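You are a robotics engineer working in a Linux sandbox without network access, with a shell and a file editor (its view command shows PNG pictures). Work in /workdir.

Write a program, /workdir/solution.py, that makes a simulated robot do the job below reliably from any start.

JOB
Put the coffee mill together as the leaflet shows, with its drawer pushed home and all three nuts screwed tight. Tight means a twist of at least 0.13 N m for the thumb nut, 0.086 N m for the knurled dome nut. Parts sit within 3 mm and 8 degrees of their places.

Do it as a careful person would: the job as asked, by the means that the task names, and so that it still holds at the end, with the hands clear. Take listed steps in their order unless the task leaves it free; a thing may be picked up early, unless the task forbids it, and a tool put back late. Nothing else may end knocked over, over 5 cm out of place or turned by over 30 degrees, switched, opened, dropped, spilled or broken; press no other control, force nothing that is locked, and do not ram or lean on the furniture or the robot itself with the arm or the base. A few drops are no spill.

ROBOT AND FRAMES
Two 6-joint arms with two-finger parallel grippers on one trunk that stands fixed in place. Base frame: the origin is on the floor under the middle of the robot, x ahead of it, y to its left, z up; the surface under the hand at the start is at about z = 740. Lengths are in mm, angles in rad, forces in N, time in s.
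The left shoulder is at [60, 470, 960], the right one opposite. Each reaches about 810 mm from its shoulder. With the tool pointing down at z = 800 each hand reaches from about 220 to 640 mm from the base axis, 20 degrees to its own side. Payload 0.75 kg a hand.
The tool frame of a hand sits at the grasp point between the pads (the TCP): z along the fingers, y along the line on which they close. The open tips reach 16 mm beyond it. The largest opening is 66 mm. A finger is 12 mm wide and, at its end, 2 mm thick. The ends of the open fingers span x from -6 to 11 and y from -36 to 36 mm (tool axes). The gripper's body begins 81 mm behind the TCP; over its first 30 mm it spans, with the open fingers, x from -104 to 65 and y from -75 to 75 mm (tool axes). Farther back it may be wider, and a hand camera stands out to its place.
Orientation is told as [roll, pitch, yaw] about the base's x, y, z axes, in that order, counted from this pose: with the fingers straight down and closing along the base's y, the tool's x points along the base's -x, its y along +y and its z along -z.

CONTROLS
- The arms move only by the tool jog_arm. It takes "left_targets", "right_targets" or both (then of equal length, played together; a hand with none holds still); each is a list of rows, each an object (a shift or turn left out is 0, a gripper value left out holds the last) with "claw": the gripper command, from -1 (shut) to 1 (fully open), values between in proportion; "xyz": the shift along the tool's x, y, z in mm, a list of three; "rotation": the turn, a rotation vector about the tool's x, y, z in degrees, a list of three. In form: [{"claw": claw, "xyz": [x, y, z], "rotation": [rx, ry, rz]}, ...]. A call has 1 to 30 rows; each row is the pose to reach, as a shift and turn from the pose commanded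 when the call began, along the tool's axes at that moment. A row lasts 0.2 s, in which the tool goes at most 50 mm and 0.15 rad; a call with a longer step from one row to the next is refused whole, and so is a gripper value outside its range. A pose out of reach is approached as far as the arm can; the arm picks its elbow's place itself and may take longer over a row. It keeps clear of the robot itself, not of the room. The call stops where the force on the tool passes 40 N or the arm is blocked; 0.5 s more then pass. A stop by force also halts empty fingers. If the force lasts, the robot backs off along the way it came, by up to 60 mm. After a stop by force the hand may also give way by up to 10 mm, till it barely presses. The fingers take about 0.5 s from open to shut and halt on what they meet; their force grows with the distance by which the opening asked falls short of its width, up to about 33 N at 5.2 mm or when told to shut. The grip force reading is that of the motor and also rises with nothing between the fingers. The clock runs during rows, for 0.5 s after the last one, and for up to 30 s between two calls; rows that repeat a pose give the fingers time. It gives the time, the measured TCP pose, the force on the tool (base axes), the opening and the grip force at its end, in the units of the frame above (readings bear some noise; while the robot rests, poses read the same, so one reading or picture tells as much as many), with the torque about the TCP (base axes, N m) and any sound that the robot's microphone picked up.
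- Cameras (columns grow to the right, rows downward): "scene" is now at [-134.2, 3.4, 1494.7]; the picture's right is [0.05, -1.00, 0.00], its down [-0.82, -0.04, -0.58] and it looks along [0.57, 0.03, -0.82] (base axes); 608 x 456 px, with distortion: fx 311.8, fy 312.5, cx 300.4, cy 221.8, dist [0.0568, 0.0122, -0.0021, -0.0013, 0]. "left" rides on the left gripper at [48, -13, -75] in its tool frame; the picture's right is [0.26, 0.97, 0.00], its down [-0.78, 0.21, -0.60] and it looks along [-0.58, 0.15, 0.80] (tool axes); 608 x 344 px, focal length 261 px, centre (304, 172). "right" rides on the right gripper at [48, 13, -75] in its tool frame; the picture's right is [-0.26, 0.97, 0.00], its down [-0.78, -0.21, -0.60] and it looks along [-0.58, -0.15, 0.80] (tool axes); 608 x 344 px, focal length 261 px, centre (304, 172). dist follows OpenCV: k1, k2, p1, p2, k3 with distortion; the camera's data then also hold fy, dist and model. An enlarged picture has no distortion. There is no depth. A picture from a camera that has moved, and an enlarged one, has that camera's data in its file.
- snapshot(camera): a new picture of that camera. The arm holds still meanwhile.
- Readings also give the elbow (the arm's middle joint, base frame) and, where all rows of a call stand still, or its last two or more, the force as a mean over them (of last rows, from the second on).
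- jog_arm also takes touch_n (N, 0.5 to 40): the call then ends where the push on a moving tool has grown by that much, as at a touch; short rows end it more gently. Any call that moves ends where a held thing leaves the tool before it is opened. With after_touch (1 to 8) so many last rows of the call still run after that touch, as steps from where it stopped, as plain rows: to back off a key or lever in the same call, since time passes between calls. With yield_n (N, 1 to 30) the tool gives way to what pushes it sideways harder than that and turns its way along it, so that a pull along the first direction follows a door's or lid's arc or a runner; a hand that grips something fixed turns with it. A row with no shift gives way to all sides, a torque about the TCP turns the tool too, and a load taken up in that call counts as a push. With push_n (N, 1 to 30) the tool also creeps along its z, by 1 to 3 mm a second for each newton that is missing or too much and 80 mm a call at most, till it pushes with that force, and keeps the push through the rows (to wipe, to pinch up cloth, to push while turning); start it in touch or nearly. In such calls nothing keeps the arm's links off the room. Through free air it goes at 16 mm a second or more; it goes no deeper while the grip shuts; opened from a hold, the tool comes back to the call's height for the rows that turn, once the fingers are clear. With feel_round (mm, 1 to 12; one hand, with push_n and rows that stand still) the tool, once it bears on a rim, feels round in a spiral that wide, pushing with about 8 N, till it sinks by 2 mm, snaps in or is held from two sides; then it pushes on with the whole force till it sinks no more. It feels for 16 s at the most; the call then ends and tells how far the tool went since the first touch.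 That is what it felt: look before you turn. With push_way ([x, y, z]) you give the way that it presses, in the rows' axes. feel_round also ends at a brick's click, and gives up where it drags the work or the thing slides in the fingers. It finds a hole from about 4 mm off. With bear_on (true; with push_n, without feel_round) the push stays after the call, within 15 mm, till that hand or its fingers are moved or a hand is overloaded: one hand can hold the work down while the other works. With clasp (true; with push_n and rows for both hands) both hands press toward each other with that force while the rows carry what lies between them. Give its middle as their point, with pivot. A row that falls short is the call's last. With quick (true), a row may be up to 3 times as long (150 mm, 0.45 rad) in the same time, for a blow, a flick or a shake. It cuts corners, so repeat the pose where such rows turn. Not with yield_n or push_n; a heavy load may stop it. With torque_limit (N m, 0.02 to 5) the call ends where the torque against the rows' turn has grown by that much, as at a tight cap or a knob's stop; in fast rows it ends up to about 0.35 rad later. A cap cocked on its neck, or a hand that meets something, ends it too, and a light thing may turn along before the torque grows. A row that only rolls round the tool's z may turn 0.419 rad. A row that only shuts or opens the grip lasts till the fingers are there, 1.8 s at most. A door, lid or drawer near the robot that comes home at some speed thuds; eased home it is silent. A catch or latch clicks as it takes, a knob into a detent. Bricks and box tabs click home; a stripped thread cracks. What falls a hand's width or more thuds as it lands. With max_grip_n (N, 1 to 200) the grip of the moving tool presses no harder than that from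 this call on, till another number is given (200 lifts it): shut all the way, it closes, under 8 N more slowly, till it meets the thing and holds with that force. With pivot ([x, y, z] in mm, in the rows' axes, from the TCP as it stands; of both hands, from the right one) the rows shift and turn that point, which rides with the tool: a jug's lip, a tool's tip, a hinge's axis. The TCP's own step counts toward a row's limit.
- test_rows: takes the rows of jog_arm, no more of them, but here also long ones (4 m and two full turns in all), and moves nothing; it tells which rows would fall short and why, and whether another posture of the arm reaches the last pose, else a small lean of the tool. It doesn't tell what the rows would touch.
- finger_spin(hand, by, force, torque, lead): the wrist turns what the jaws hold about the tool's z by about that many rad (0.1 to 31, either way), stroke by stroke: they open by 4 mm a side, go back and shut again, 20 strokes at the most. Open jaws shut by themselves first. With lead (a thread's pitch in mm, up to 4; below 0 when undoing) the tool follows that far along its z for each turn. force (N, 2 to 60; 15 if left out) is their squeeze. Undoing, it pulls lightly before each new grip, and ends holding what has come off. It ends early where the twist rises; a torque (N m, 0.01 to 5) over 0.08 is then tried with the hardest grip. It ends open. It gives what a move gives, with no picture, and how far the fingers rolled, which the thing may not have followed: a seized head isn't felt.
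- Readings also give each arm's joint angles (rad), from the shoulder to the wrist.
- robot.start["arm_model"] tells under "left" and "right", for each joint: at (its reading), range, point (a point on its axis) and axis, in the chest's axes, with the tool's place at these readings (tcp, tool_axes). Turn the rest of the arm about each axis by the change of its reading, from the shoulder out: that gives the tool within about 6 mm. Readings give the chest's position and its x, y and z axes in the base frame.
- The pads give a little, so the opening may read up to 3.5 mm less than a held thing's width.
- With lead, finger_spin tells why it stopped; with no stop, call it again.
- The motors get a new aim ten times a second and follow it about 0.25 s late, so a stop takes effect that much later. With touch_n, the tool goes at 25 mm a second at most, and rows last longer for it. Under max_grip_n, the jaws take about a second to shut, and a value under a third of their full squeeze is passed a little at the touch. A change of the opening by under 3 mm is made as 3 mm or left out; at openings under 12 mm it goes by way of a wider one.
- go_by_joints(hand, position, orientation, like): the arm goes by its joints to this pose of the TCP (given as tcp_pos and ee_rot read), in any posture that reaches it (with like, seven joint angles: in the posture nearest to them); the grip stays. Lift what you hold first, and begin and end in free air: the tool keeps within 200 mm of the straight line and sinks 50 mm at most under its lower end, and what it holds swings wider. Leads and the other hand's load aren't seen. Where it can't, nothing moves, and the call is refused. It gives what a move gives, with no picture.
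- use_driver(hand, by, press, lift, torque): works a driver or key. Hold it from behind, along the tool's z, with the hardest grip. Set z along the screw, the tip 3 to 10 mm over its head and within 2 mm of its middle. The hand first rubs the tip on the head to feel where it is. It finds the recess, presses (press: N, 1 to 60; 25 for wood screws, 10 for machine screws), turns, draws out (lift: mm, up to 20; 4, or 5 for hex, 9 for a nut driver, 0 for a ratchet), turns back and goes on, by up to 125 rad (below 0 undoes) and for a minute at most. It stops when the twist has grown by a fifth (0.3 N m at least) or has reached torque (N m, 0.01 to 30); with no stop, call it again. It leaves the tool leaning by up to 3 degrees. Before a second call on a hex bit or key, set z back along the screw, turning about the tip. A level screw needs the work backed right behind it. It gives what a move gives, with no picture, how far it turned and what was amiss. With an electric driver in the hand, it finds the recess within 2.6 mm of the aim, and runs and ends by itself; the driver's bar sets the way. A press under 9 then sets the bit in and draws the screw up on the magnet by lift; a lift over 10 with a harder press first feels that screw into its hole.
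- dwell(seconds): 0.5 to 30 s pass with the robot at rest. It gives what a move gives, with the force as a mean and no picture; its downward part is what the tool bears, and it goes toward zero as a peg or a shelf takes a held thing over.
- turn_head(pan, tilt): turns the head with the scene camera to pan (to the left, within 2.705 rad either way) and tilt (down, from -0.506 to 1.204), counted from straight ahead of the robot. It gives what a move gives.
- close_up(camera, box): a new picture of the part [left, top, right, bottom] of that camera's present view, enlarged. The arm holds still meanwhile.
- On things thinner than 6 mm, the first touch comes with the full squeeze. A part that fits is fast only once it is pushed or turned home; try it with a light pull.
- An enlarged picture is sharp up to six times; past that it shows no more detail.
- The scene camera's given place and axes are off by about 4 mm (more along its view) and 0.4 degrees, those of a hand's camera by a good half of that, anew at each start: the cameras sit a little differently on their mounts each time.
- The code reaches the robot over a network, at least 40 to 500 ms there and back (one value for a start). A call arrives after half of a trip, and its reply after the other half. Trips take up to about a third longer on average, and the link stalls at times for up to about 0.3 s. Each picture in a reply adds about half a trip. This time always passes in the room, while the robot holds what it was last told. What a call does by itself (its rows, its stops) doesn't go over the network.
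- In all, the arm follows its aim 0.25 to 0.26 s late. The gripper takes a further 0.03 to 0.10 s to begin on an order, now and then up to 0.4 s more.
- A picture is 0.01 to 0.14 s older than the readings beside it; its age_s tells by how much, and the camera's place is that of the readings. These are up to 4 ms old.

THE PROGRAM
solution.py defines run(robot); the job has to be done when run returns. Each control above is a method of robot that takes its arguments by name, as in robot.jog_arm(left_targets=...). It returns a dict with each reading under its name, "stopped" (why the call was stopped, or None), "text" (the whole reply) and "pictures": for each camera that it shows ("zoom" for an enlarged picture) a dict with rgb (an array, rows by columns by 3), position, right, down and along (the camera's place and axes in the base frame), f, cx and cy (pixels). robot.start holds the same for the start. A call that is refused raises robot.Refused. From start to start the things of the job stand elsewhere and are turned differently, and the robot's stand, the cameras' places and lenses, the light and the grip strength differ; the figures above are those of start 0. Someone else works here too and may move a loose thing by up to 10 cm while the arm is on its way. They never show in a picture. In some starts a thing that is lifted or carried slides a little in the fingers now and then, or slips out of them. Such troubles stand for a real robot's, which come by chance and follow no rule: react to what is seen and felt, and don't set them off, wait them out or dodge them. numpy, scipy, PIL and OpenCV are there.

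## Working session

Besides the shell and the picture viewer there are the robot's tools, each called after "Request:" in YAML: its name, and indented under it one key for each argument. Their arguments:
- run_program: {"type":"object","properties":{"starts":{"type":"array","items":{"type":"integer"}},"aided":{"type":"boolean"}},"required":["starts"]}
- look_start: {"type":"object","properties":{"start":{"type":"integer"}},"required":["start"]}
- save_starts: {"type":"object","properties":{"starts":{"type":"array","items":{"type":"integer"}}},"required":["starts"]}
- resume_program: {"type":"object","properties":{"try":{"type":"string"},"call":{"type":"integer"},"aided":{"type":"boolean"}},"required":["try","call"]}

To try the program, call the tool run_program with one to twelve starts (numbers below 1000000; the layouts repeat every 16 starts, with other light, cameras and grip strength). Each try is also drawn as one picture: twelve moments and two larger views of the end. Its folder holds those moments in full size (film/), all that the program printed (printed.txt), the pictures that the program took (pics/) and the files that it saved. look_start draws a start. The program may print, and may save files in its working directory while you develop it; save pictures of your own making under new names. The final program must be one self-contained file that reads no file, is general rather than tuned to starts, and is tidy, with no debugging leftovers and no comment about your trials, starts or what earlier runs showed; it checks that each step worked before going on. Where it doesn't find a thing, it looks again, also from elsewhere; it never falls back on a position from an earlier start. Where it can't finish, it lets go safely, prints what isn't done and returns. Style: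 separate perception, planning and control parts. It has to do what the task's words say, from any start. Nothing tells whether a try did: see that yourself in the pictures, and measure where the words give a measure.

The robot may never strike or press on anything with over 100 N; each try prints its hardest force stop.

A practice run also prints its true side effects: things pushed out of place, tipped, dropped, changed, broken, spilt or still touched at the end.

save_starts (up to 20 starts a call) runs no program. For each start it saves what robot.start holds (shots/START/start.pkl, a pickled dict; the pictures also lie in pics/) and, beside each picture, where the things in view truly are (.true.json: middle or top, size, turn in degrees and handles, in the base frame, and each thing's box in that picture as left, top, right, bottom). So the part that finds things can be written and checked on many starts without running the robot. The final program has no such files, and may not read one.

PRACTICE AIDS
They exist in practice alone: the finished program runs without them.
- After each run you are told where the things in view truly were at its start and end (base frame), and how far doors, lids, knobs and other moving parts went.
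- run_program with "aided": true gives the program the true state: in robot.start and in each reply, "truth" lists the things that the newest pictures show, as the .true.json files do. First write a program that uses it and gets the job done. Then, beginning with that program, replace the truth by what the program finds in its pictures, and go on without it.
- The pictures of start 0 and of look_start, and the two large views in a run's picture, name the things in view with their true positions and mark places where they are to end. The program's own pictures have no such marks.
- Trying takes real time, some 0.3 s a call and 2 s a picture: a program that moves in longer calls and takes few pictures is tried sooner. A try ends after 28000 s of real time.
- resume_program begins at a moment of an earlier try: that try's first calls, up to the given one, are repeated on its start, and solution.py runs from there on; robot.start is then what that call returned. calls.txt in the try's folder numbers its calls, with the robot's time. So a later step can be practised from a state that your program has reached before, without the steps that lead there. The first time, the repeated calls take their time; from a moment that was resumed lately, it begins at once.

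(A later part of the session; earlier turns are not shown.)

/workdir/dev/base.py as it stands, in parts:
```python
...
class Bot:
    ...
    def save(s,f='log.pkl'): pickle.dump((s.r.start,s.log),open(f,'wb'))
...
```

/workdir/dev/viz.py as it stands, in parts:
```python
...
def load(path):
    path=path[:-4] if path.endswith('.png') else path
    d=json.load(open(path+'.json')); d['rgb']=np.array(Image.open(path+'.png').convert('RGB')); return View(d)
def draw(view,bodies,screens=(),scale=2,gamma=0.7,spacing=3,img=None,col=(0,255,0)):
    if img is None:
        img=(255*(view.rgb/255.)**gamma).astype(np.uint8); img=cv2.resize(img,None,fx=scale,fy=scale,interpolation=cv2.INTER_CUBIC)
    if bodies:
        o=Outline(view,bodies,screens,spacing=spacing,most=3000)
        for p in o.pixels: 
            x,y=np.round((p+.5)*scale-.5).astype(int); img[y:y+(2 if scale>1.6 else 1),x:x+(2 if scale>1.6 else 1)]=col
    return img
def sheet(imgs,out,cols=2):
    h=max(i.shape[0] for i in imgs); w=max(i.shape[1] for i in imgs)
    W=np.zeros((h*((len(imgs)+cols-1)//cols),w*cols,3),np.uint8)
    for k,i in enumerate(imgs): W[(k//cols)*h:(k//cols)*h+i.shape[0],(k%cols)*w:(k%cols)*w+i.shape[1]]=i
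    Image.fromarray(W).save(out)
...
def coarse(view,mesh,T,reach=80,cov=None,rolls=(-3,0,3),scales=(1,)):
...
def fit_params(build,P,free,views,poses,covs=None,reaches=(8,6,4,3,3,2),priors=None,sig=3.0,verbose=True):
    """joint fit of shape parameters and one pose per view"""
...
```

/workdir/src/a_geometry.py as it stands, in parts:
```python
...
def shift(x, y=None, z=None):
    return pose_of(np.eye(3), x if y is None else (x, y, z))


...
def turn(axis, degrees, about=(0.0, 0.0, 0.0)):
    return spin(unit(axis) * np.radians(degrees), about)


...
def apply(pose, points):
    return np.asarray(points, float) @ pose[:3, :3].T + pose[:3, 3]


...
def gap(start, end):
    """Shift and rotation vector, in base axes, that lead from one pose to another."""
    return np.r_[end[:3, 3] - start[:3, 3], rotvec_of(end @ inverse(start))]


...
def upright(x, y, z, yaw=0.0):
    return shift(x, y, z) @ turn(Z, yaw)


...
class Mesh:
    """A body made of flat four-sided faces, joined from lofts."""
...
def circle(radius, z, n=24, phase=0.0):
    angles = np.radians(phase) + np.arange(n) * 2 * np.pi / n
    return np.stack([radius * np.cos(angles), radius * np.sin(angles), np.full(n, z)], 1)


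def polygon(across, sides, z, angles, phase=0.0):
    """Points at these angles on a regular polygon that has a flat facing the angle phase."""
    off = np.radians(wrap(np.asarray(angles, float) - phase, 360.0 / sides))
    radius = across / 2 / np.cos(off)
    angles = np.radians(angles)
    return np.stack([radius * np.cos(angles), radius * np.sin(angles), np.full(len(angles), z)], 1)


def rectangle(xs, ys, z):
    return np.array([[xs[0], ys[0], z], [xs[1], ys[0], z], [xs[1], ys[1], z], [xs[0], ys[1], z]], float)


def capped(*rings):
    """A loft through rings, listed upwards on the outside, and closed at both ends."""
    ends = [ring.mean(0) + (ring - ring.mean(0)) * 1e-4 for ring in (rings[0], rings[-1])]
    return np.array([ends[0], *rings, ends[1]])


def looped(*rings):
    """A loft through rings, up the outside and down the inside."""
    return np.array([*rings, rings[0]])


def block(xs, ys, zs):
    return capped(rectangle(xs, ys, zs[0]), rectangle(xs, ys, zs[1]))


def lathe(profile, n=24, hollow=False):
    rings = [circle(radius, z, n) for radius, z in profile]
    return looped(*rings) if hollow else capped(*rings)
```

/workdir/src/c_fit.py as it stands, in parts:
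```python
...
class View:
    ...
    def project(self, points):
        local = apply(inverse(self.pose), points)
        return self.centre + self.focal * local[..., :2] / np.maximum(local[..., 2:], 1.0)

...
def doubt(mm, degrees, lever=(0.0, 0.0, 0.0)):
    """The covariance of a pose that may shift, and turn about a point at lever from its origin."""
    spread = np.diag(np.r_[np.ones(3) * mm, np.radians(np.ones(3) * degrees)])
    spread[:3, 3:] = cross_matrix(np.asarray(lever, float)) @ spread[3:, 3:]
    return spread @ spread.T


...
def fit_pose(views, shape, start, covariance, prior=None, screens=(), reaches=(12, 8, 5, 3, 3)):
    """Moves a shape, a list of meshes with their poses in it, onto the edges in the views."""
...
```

View /workdir/pics/a.png

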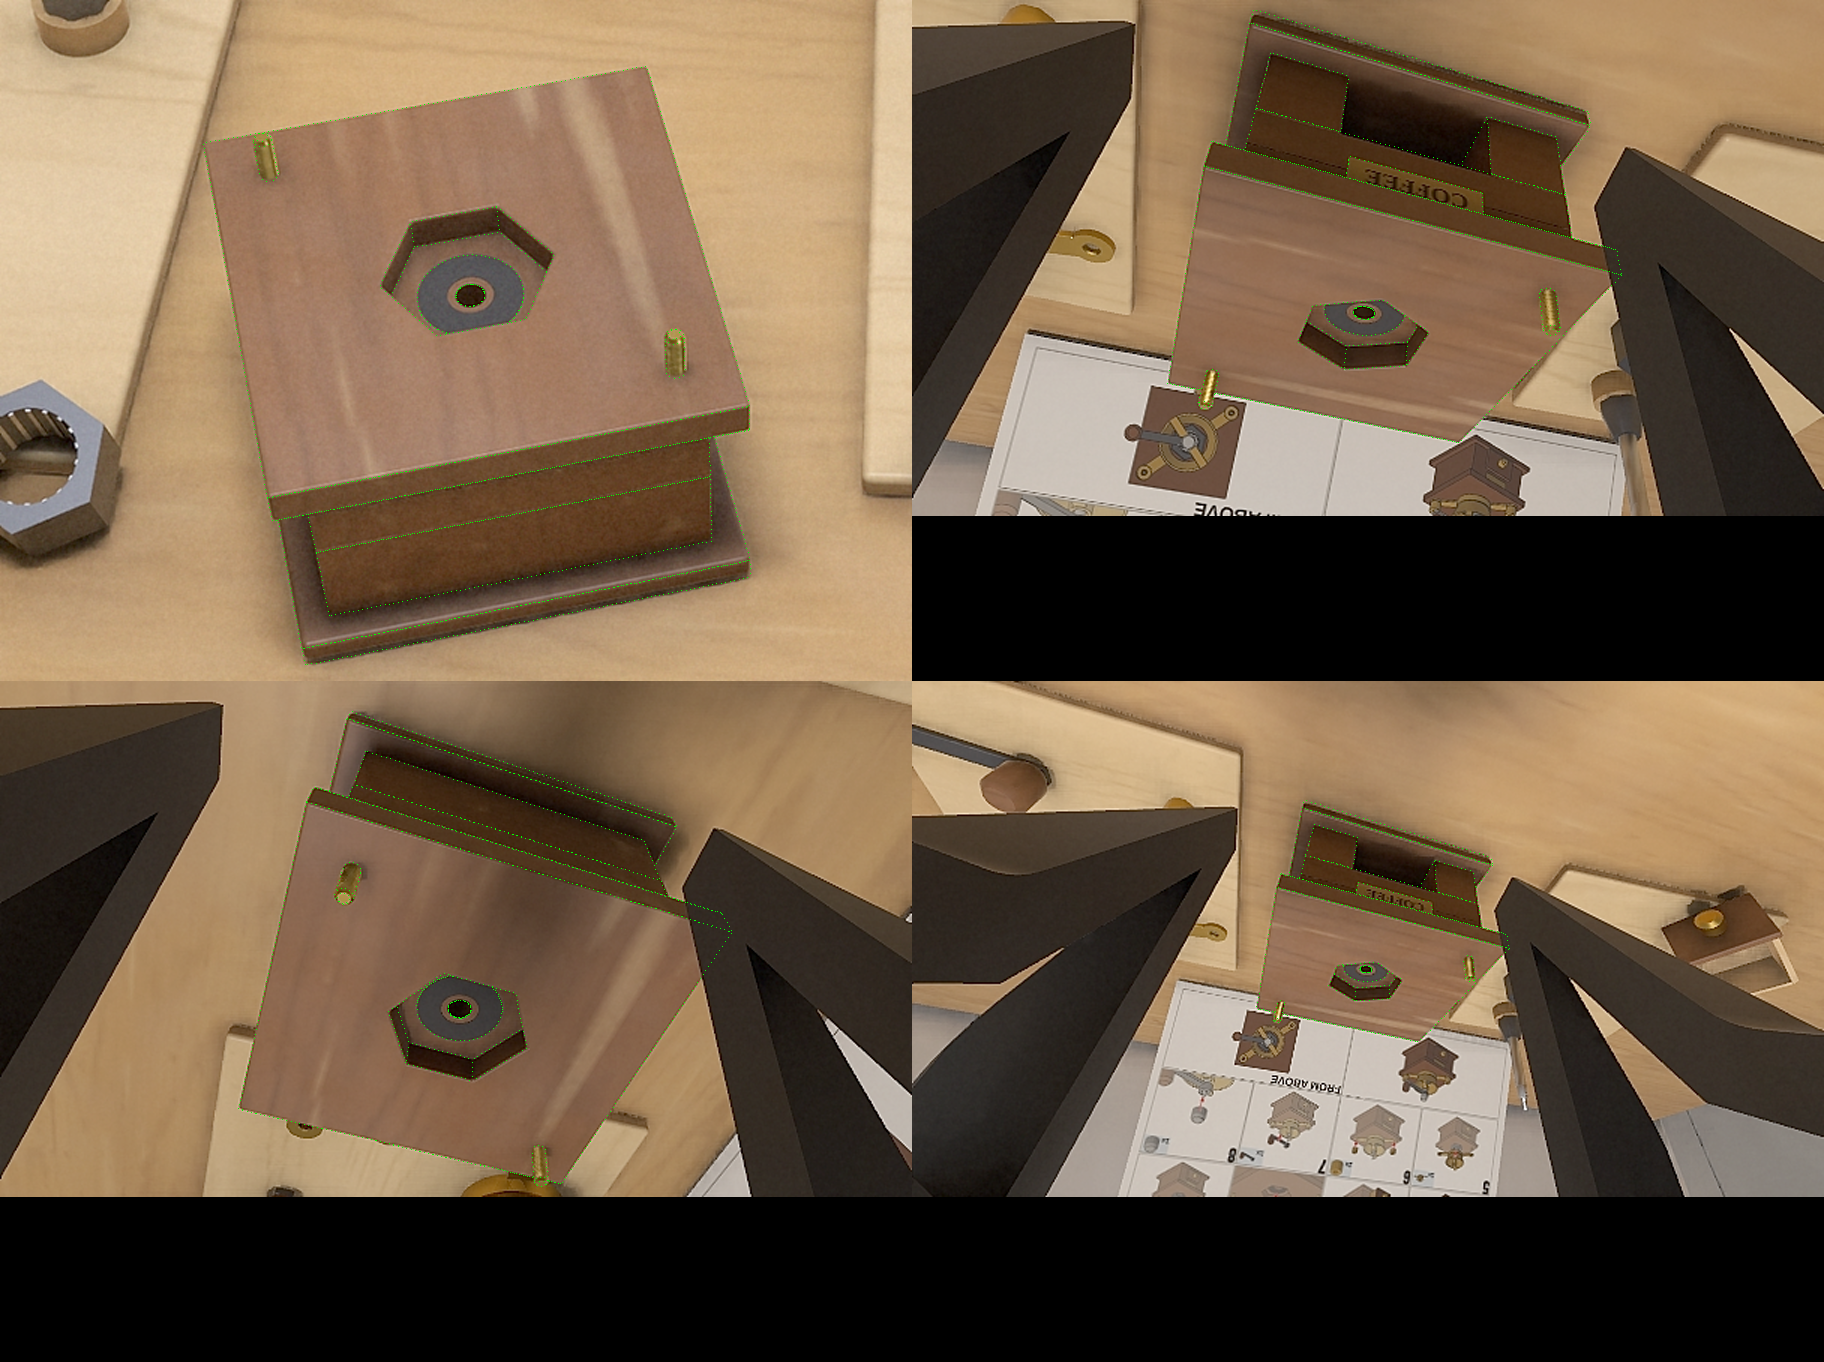

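```bash
cd /workdir && cat > dev/fitparts.py <<'EOF'
exec(open('/workdir/dev/viz.py').read())
HX=[30,90,150,210,270,330]
def drawer(p):
    w=p['w']/2;t=p['t']; y0=p['y0']; y1=57
    tray=capped(rectangle((-w,w),(y0,y1),p['z0']),rectangle((-w,w),(y0,y1),p['h']),rectangle((-w+t,w-t),(y0-.5,y1-t),p['h']),rectangle((-w+t,w-t),(y0-.5,y1-t),p['zf']))
    front=block((-29,29),(p['yf'],y0),(0,p['hf']))
    knob=lathe([(p['kn'],0),(p['kn'],p['k1']),(p['kr'],p['k1']),(p['kr'],p['k2']),(p['kr2'],p['k3'])],20)
    return Mesh(tray,front,apply(shift(0,p['yf'],p['kz'])@turn(X,90),knob))
PD=dict(w=52,t=3,y0=-31,z0=0.3,h=32,zf=4,yf=-37,hf=39,kn=4,k1=7,kr=8,k2=17,kr2=5.5,k3=20,kz=19)
def ring(p):
    a=np.arange(24)*15.
    return Mesh(looped(polygon(44,6,0,a),polygon(44,6,p['h'],a),circle(p['ri'],p['h']),circle(p['ri'],0)))
PR=dict(h=24,ri=16)
def spindle(p):
    return Mesh(lathe([(p['rc'],p['z1']),(p['rc'],p['z2']),(p['rc2'],p['z3']),(p['rs'],p['z3']),(p['rs'],p['z4'])],24),
      capped(polygon(p['hex'],6,p['z4'],HX),polygon(p['hex'],6,p['z5'],HX)),lathe([(p['rt'],p['z5']),(p['rt'],106.7),(p['rt']-.8,107.5)],16),
      lathe([(p['co'],0),(p['co'],14),(p['ci'],14),(p['ci'],0)],24,True))
PS=dict(rc=13,z1=10,z2=16,rc2=7,z3=40,rs=5,z4=84,hex=8,z5=96,rt=2.6,co=17,ci=14)
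def hopper(p):
    body=lathe([(p['rb'],0),(p['rb'],p['zb']),(p['r1'],p['zb']),(p['r2'],p['zr']),(p['r2']-p['t'],p['zr']),(p['r1']-p['t'],p['zb']),(p['rbi'],p['zb']),(p['rbi'],0)],32,True)
    L=[body]; e=p['e']
    for s in (0,180):
        T=turn(Z,s)
        L.append(apply(T,block((p['rb']-1,e-p['er']+2),(-p['aw'],p['aw']),(0,p['at']))))
        L.append(apply(T@shift(e,0,0),lathe([(p['er'],0),(p['er'],p['et']),(p['eh'],p['et']),(p['eh']-.8,p['et']-.8),(p['eh']-.8,0)],20,True)))
        L.append(apply(T,block((-p['bw'],p['bw']),(p['ur']-1.5,p['bl']),(p['b0'],p['b1']))))
    L.append(lathe([(p['ur'],p['u0']),(p['ur'],p['u1']),(p['uh'],p['u1']),(p['uh2'],p['u2']),(p['uh2'],p['u0'])],24,True))
    return Mesh(*L)
PH=dict(rb=31,zb=12,r1=29,r2=41,zr=42,t=2.5,rbi=27,e=73.7,er=10.5,aw=7,at=4,et=4,eh=5,bw=5.5,ur=10.5,bl=42.5,b0=42,b1=52,u0=40,u1=52,uh=7.5,uh2=5.5,u2=50)
def crank(p):
    a=np.arange(24)*15.
    hub=looped(circle(p['hr'],0),circle(p['hr'],p['hh']),polygon(p['hex'],6,p['hh'],a),polygon(p['hex'],6,0,a))
    arm=block((p['hr']-1.5,p['ae']),(-p['aw'],p['aw']),(p['a0'],p['a1']))
    knob=lathe([(p['k0'],p['a1']),(p['k1'],p['z1']),(p['k2'],p['z2']),(p['k3'],p['z3'])],24)
    return Mesh(hub,arm,apply(shift(p['kx'],0,0),knob))
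PC=dict(hr=9.5,hh=10,hex=8,ae=85,aw=6,a0=0,a1=6,k0=6,k1=10.5,z1=12,k2=11.5,z2=29,k3=7.5,z3=36,kx=80)
def thumb(p):
    return Mesh(lathe([(10,0),(10,p['h']),(p['c'],p['h']),(p['r'],p['h']-p['d']),(p['r'],0)],24,True))
PT=dict(h=16,c=4.1,r=3.3,d=.9)
def dome(p):
    return Mesh(lathe([(11,0),(11,p['z1']),(p['r2'],p['z2']),(p['r3'],p['z3'])],24))
PM=dict(z1=13,r2=9.5,z2=18,r3=5,z3=21)
R='/workdir/runs/'; A=R+'005_start6/pics/%03d_zoom'; B=R+'003_start0/pics/%03d_zoom'
def C(c,yaw,mid): return upright(*c,yaw)@shift(-np.array(mid))
jobs=dict(
 drawer=(drawer,PD,[(A%k,C([459,285,769.5],-27,[0,0,19.5])) for k in (19,24,29)]),
 ring=(ring,PR,[(A%k,C([562,181,762],32,[0,0,12])) for k in (34,47)]),
 spindle=(spindle,PS,[(A%k,upright(626,194,750,-86)) for k in (41,47)]+[(B%12,upright(613,280,750,-93))]),
 hopper=(hopper,PH,[(A%k,upright(613,-192,750,100)) for k in (55,60)]+[(B%14,upright(613,-136,750,80))]),
 crank=(crank,PC,[(A%k,C([472,-266,768],86,[41,0,18])) for k in (67,72,77)]+[(B%15,C([460,-106,768],-90,[41,0,18]))]),
 thumb=(thumb,PT,[(A%82,upright(476,-138,750)),(A%82,upright(521,-129,750))]),
 dome=(dome,PM,[(A%k,upright(401,-288,740)) for k in (89,95)]+[(B%15,upright(492,-208,750))]))
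if __name__=='__main__':
  imgs=[]
  for name in sys.argv[1:]:
    build,P,L=jobs[name]; views=[load(a) for a,_ in L]; Ts=[t for _,t in L]; m=build(P)
    fs=[coarse(v,m,T,reach=70,scales=(.97,1,1.03),rolls=(-2,0,2)) for v,T in zip(views,Ts)]
    print(name,[round(f.score,2) for f in fs])
    covs=[doubt(6,2,v.eye-T[:3,3])+doubt(.5,.5) for v,T in zip(views,Ts)]
    P,poses=fit_params(build,P,list(P),views,[f.pose for f in fs],covs=covs,priors=Ts,reaches=(16,12,12,8,8,6,4,3,3,2))
    for f,T in zip(poses,Ts): print(gap(T,f)*[1,1,1,57.3,57.3,57.3])
    m=build(P); imgs+=[draw(v,[(m,T)],scale=1,spacing=2)[:400] for v,T in zip(views,poses)]
  sheet(imgs,'/workdir/pics/a.png',3)
EOF
python3 dev/fitparts.py drawer hopper spindle
```

```text
drawer [0.49, 0.42, 0.48]
w=53.67(0.20) t=-0.73(0.08) y0=-31.51(0.32) z0=-3.09(0.66) h=28.41(0.66) zf=0.92(0.63) yf=-37.89(0.34) hf=42.20(0.71) kn=5.06(0.19) k1=5.11(0.14) kr=8.20(0.12) k2=16.61(0.15) kr2=5.17(0.43) k3=19.58(0.18) kz=20.58(0.67) | score 0.70
[-2.43 -1.   -0.24  0.46  0.68 -2.75]
[-2.61  3.53  0.05  0.32  1.04 -2.53]
[ 0.74 -2.05 -1.12 -1.03 -1.65 -2.55]
hopper [0.43, 0.46, 0.52]
rb=29.73(0.17) zb=8.51(0.10) r1=29.46(0.16) r2=38.82(0.20) zr=41.70(0.23) t=0.00(0.05) rbi=28.69(0.18) e=73.36(0.38) er=11.06(0.08) aw=7.99(0.07) at=3.10(0.11) et=3.59(0.11) eh=4.71(0.08) bw=5.90(0.05) ur=11.05(0.09) bl=41.66(0.25) b0=42.42(0.29) b1=50.09(0.29) u0=40.91(0.36) u1=51.79(0.29) uh=7.50(0.10) uh2=5.07(0.33) u2=46.99(1.27) | score 0.65
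[-11.61  -7.38 -11.68   5.13   2.1   -6.43]
[ 4.65  9.97  8.92  5.64  0.75 -5.09]
[ 0.64 -4.07 -1.99 -0.06 -0.15 -0.05]
spindle [0.49, 0.47, 0.46]
rc=12.54(0.14) z1=10.02(3.00) z2=19.54(0.71) rc2=7.75(0.10) z3=35.99(0.15) rs=4.94(0.05) z4=84.74(0.22) hex=7.18(0.15) z5=95.68(0.31) rt=-0.00(0.08) co=15.94(0.08) ci=12.25(0.12) | score 0.66
[-6.2   0.47  1.82  1.28 -0.08 -0.84]
[-4.4   6.44  2.11  0.77 -0.11 -0.93]
[ 1.16 -4.79 -3.75 -0.23 -0.13  0.03]
```

View /workdir/pics/a.png

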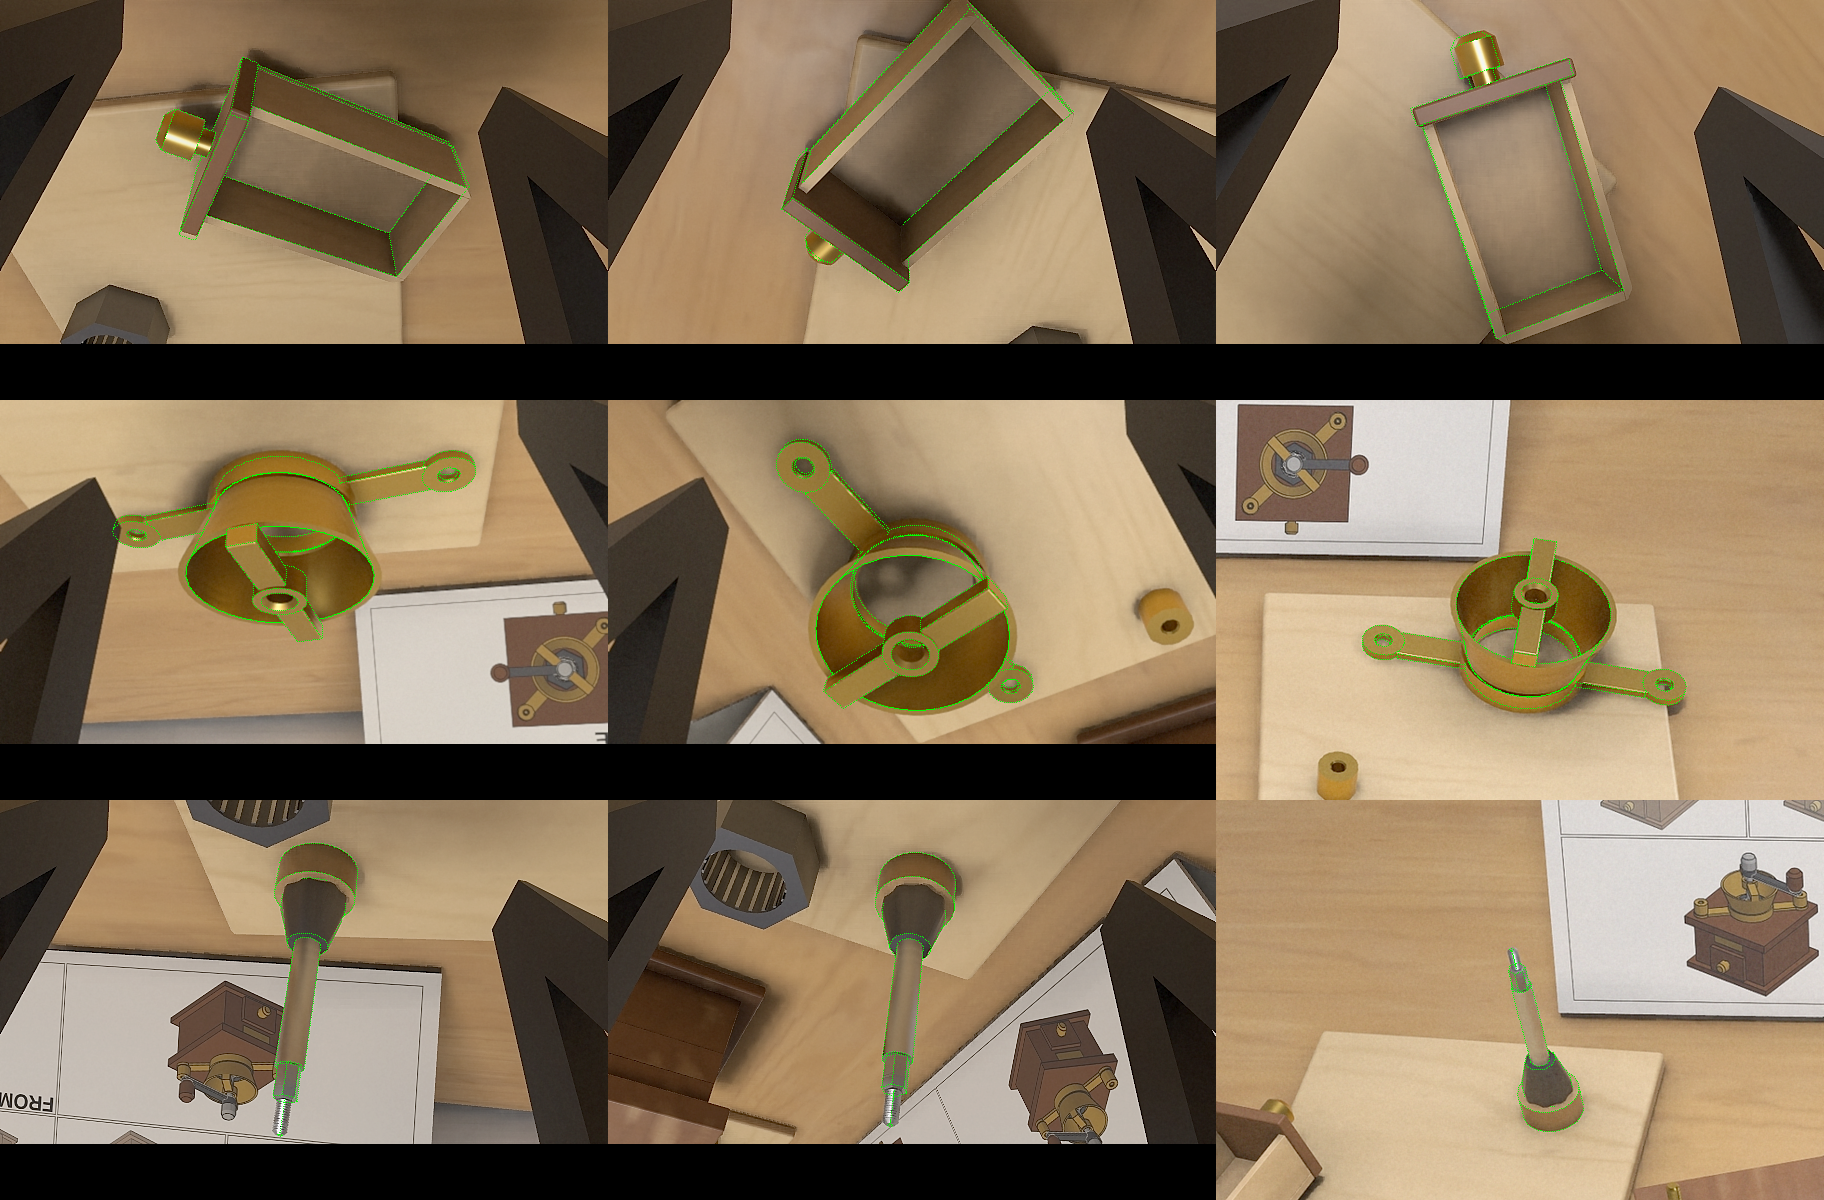

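```bash
cd /workdir && python3 - <<'EOF'
import re
s=open('dev/fitparts.py').read()
s=s.replace("reaches=(16,12,12,8,8,6,4,3,3,2))","reaches=(4,4,4,4,3,3,3,3,2,2))")
s=s.replace("PD=dict(w=52,t=3,y0=-31,z0=0.3,h=32,zf=4,yf=-37,hf=39,kn=4,k1=7,kr=8,k2=17,kr2=5.5,k3=20,kz=19)","PD=dict(w=53,t=4,y0=-31,z0=0,h=31,zf=4,yf=-37,hf=39,kn=5,k1=6,kr=8,k2=16.5,kr2=5.5,k3=20,kz=19)")
s=s.replace("PH=dict(rb=31,zb=12,r1=29,r2=41,zr=42,t=2.5,rbi=27,e=73.7,er=10.5,aw=7,at=4,et=4,eh=5,bw=5.5,ur=10.5,bl=42.5,b0=42,b1=52,u0=40,u1=52,uh=7.5,uh2=5.5,u2=50)","PH=dict(rb=33,zb=12,r1=31,r2=42,zr=42,t=3,rbi=29,e=73.5,er=11,aw=8,at=4,et=4,eh=4.7,bw=6,ur=11,bl=42,b0=42,b1=50,u0=40,u1=52,uh=7.5,uh2=5.5,u2=50)")
s=s.replace("PS=dict(rc=13,z1=10,z2=16,rc2=7,z3=40,rs=5,z4=84,hex=8,z5=96,rt=2.6,co=17,ci=14)","PS=dict(rc=13,z1=10,z2=18,rc2=7.5,z3=36,rs=5,z4=84.5,hex=8,z5=96,rt=2.5,co=16,ci=13)")
s=s.replace("draw(v,[(m,T)],scale=1,spacing=2)[:400]","crop(draw(v,[(m,T)],scale=2,spacing=3),v.project(apply(T,m.middle))*2)")
s=s.replace("if __name__","def crop(i,c):\n    x=int(np.clip(c[0]-304,0,i.shape[1]-608));y=int(np.clip(c[1]-300,0,i.shape[0]-600)); return i[y:y+600,x:x+608]\nif __name__")
open('dev/fitparts.py','w').write(s)
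EOF
python3 dev/fitparts.py drawer hopper spindle; cp pics/a.png pics/b.png;  python3 dev/fitparts.py ring crank thumb dome
```

```text
drawer [0.56, 0.49, 0.49]
w=54.28(0.26) t=3.74(0.04) y0=-33.81(0.45) z0=-4.15(0.74) h=33.61(0.80) zf=4.33(0.73) yf=-40.56(0.48) hf=34.50(0.82) kn=4.95(0.19) k1=5.18(0.14) kr=8.10(0.11) k2=16.77(0.17) kr2=4.87(0.61) k3=19.84(0.20) kz=21.69(0.79) | score 0.63
[ 0.8   0.36 -2.1  -1.55 -3.13 -2.81]
[-2.2   4.28  4.51 -0.23 -1.75 -2.21]
[ 2.75  0.96 -3.72  0.52 -2.33 -2.63]
hopper [0.63, 0.66, 0.68]
rb=33.03(0.18) zb=11.80(0.11) r1=30.98(0.17) r2=41.88(0.22) zr=41.56(0.23) t=3.12(0.06) rbi=28.01(0.18) e=73.25(0.38) er=11.05(0.08) aw=7.98(0.07) at=3.05(0.10) et=3.56(0.11) eh=4.69(0.08) bw=5.89(0.05) ur=11.03(0.09) bl=41.53(0.24) b0=42.35(0.28) b1=50.00(0.29) u0=40.74(0.34) u1=51.69(0.29) uh=7.49(0.10) uh2=5.66(0.16) u2=49.13(0.35) | score 0.70
[-12.15  -7.34 -11.28   5.07   2.14  -6.52]
[ 4.55  9.64  9.37  5.62  0.65 -5.15]
[ 0.29 -3.98 -1.41 -0.05 -0.25 -0.03]
spindle [0.63, 0.62, 0.6]
rc=12.54(0.16) z1=10.00(3.00) z2=19.75(0.76) rc2=7.76(0.10) z3=36.11(0.15) rs=4.96(0.05) z4=85.11(0.19) hex=7.06(0.15) z5=96.77(0.21) rt=2.40(0.08) co=15.98(0.08) ci=12.13(0.15) | score 0.66
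[-5.53  0.44  1.23  1.45 -0.01 -1.57]
[-4.22  6.05  1.68  0.66 -0.19 -1.09]
[ 2.5  -4.21 -5.08 -0.03 -0.23 -0.13]
ring [0.81, 0.62]
h=24.00(0.12) ri=15.96(0.03) | score 0.75
[-4.68  0.71  4.53  0.88  0.08 -1.99]
[-4.95  7.92  1.06  0.73  0.04 -2.01]
crank [0.27, 0.28, 0.49, 0.43]
hr=9.93(0.07) hh=11.89(0.15) hex=7.73(0.12) ae=85.41(0.68) aw=5.42(0.04) a0=-0.07(0.15) a1=4.41(0.14) k0=7.49(0.14) k1=11.24(0.11) z1=11.03(0.38) k2=12.10(0.08) z2=30.13(0.28) k3=8.00(0.06) z3=36.00(0.29) kx=79.80(0.47) | score 0.63
[-14.9   -9.28 -10.6    4.58   0.6   -6.75]
[-3.4  -2.57  9.7   6.73  1.27 -5.85]
[-7.82 11.81 -1.58  3.95  1.46 -4.46]
[ 0.99 -4.4  -2.6  -0.14 -0.32 -0.04]
thumb [0.18, 0.27]
h=16.29(0.22) c=3.75(0.13) r=3.38(0.15) d=0.67(0.16) | score 0.22
[-6.62 -8.52 -6.8   3.28 -0.91 -3.25]
[  8.44   4.39 -10.56   4.71   0.33  -0.83]
dome [0.31, 0.25, 0.42]
z1=13.64(0.31) r2=9.63(0.04) z2=18.19(0.14) r3=5.66(0.06) z3=21.29(0.16) | score 0.31
[ -6.38 -10.94 -10.95   1.73   0.5   -2.89]
[-5.4  11.6   1.24  2.17 -0.35  0.5 ]
[ 2.65 -4.67 -4.57 -0.15 -0.05 -0.13]
```

View /workdir/pics/b.png

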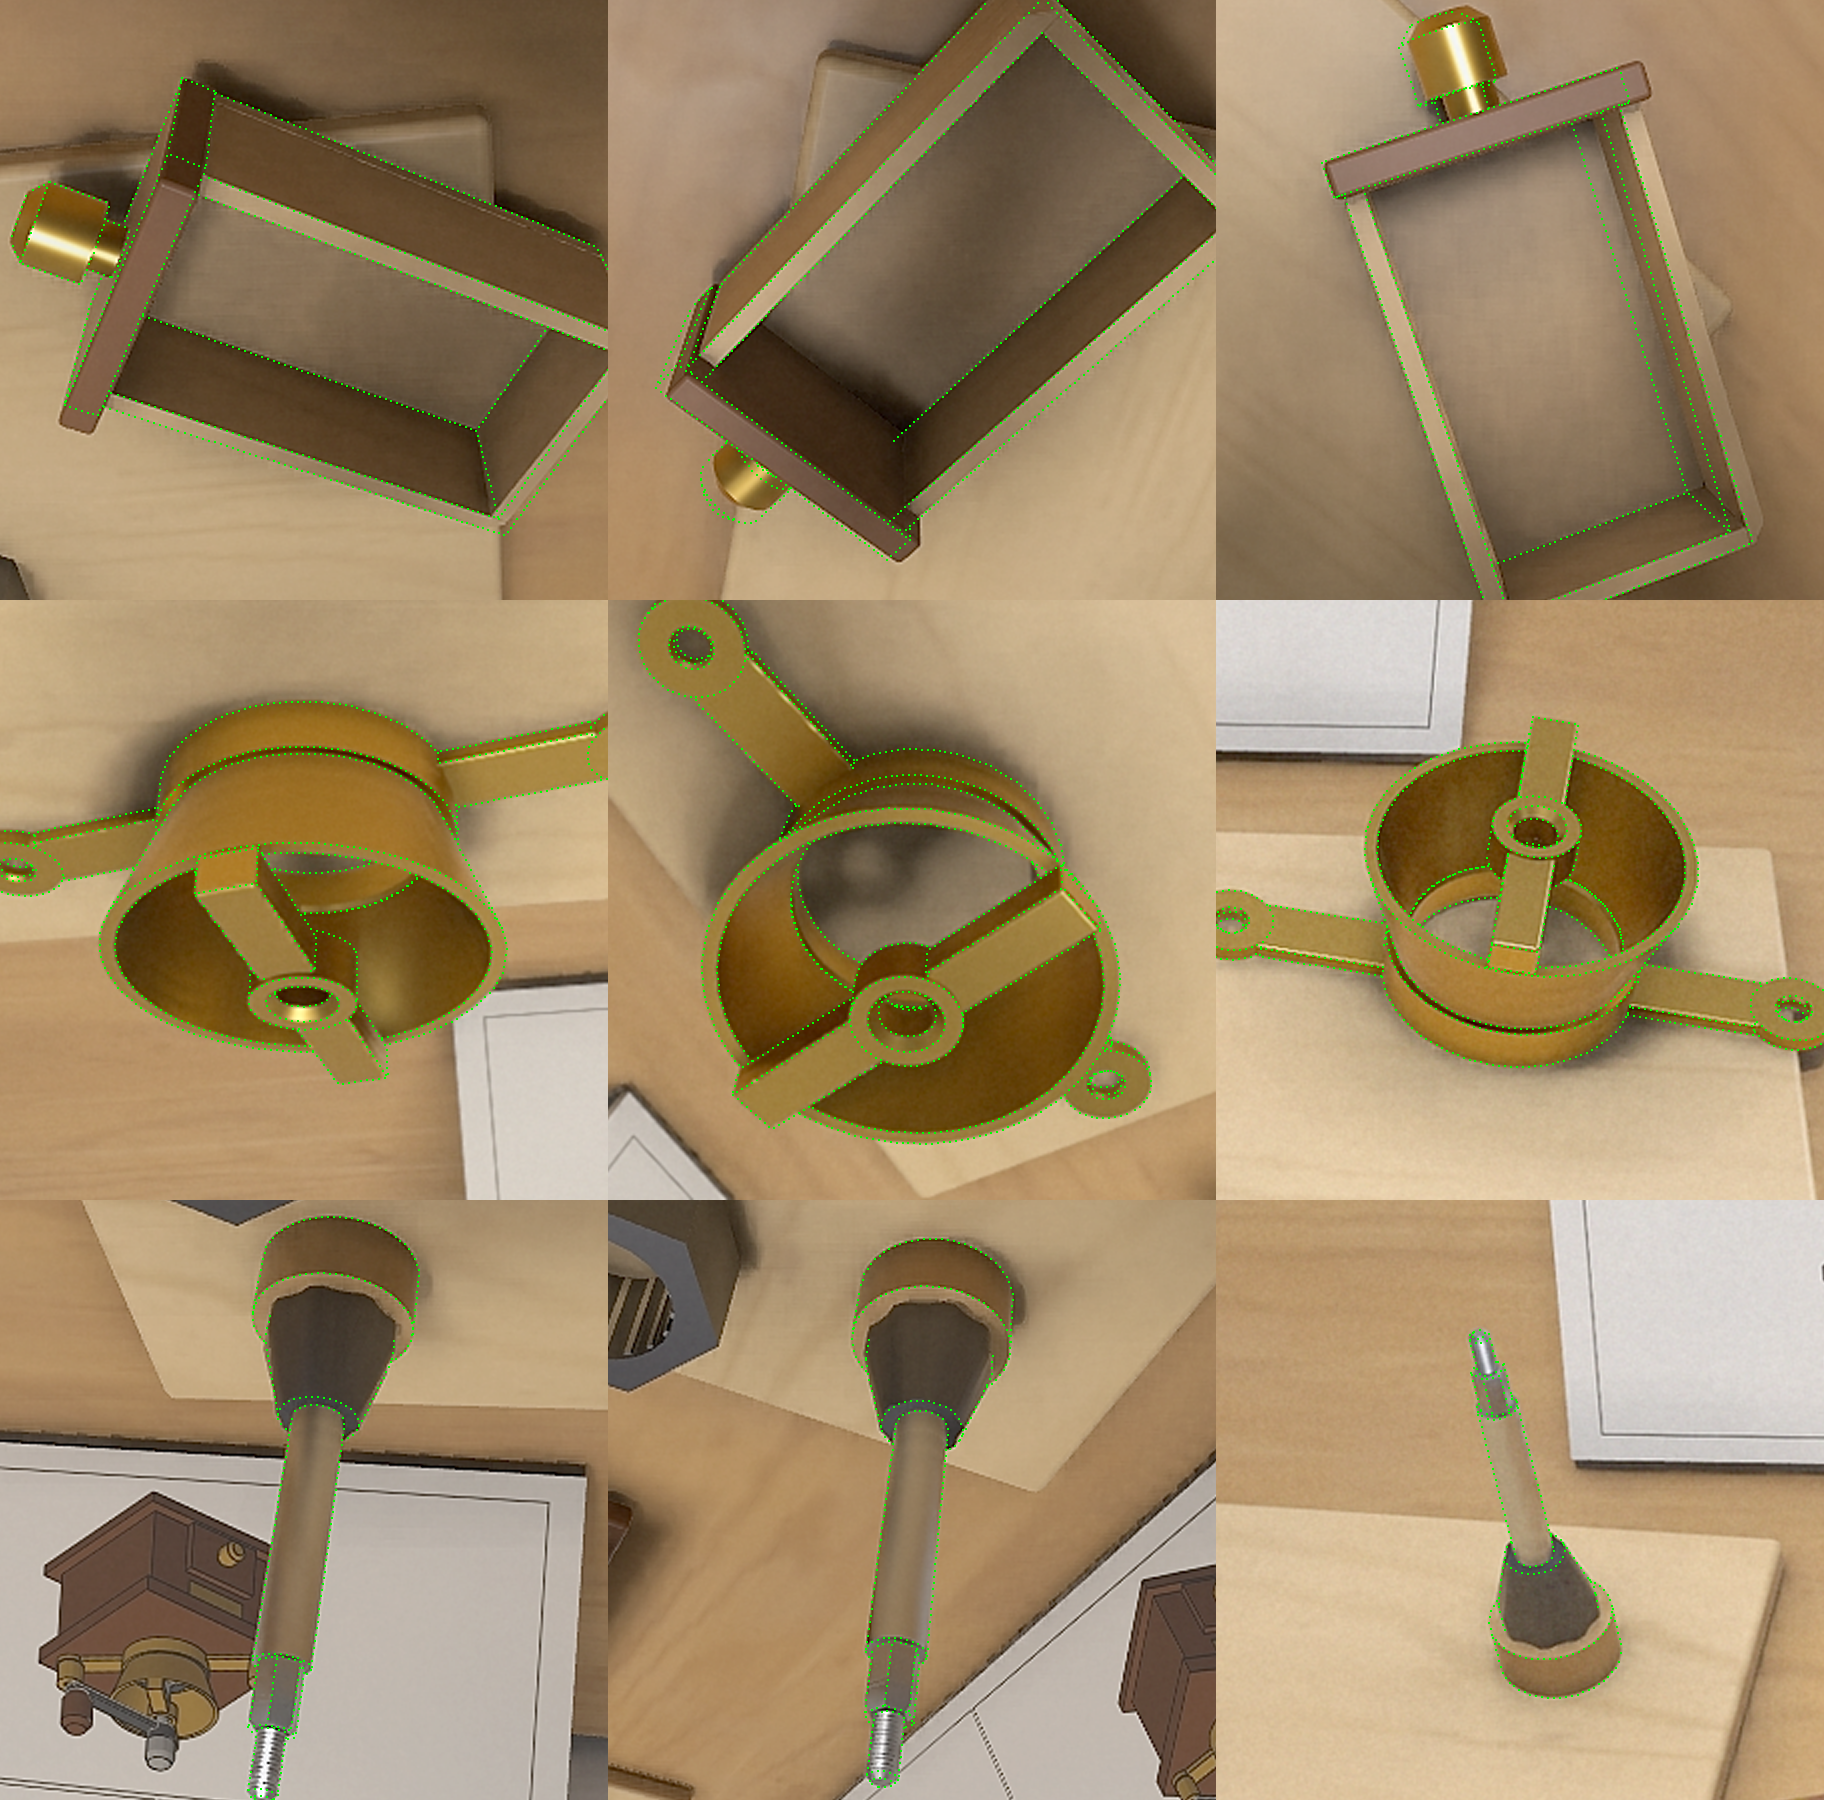

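```bash
cd /workdir && cat > dev/fitdrawer.py <<'EOF'
import sys; sys.argv=sys.argv[:1]
src=open('/workdir/dev/fitparts.py').read().split("if __name__")[0]; exec(src)
def drawer(p):
    w=p['w']/2;t=p['t']; y0=p['y0']; y1=57
    tray=capped(rectangle((-w,w),(y0,y1),p['z0']),rectangle((-w,w),(y0,y1),p['h']),rectangle((-w+t,w-t),(y0-.5,y1-t),p['h']),rectangle((-w+t,w-t),(y0-.5,y1-t),p['zf']))
    front=block((-p['fw']/2,p['fw']/2),(p['yf'],y0),(p['f0'],39))
    knob=lathe([(p['kn'],0),(p['kn'],p['k1']),(p['kr'],p['k1']),(p['kr'],p['k2']),(p['kr2'],p['yf']+57)],20)
    return Mesh(tray,front,apply(shift(0,p['yf'],p['kz'])@turn(X,90),knob))
L=jobs['drawer'][2]; views=[load(a) for a,_ in L]; Ts=[t for _,t in L]
rng=np.random.default_rng(0); res=[]
for w,h,fw in [(w,h,w+d) for w in (50,53,56) for h in (31,35) for d in (4,7)]:
    P=dict(w=w,t=4,y0=-31,z0=0,h=h,zf=4,yf=-37,kn=5,k1=5,kr=8,k2=16.5,kr2=5.5,kz=19,fw=fw,f0=0)
    m=drawer(P); fs=[coarse(v,m,T,reach=50,scales=(.97,1,1.03),rolls=(-2,0,2)) for v,T in zip(views,Ts)]
    covs=[doubt(6,2,v.eye-T[:3,3])+doubt(.5,.5) for v,T in zip(views,Ts)]
    P,poses=fit_params(drawer,P,list(P),views,[f.pose for f in fs],covs=covs,priors=Ts,reaches=(6,5,4,4,3,3,3,2,2),verbose=False)
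    m=drawer(P); sc=np.mean([fit_pose([v],[(m,I4)],T,doubt(1,1),reaches=(3,)).score for v,T in zip(views,poses)])
    res.append((sc,P,poses))
res.sort(key=lambda a:-a[0])
for sc,P,_ in res[:4]: print('%.3f'%sc,' '.join(f'{k}={v:.1f}' for k,v in P.items()))
sc,P,poses=res[0]; m=drawer(P)
imgs=[crop(draw(v,[(m,T)],scale=1.6),v.project(apply(T,m.middle))*1.6) for v,T in zip(views,poses)]
a=np.array(Image.open('/workdir/pics/a.png')); 
sheet(imgs+[cv2.resize(a[:1200],None,fx=1/3,fy=1/3,interpolation=cv2.INTER_AREA)]*0,'/workdir/pics/b.png',3)
EOF
python3 dev/fitdrawer.py; python3 -c "
from PIL import Image
a=Image.open('/workdir/pics/a.png'); a.resize((a.width*2//3,a.height*2//3),Image.LANCZOS).save('/workdir/pics/c.png')"
```

```text
0.750 w=56.0 t=3.8 y0=-31.6 z0=0.8 h=31.3 zf=4.6 yf=-38.0 kn=5.0 k1=4.9 kr=7.9 k2=16.1 kr2=5.0 kz=20.7 fw=57.9 f0=1.6
0.750 w=56.0 t=3.8 y0=-31.6 z0=0.8 h=31.3 zf=4.6 yf=-38.0 kn=5.0 k1=4.9 kr=7.9 k2=16.1 kr2=5.0 kz=20.6 fw=57.9 f0=1.6
0.750 w=56.0 t=3.8 y0=-31.6 z0=0.8 h=31.3 zf=4.7 yf=-38.0 kn=5.0 k1=4.9 kr=7.9 k2=16.1 kr2=5.0 kz=20.7 fw=57.9 f0=1.6
0.749 w=56.0 t=3.8 y0=-31.6 z0=0.8 h=31.4 zf=4.7 yf=-38.0 kn=5.0 k1=4.9 kr=7.9 k2=16.1 kr2=5.0 kz=20.7 fw=57.9 f0=1.6
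```

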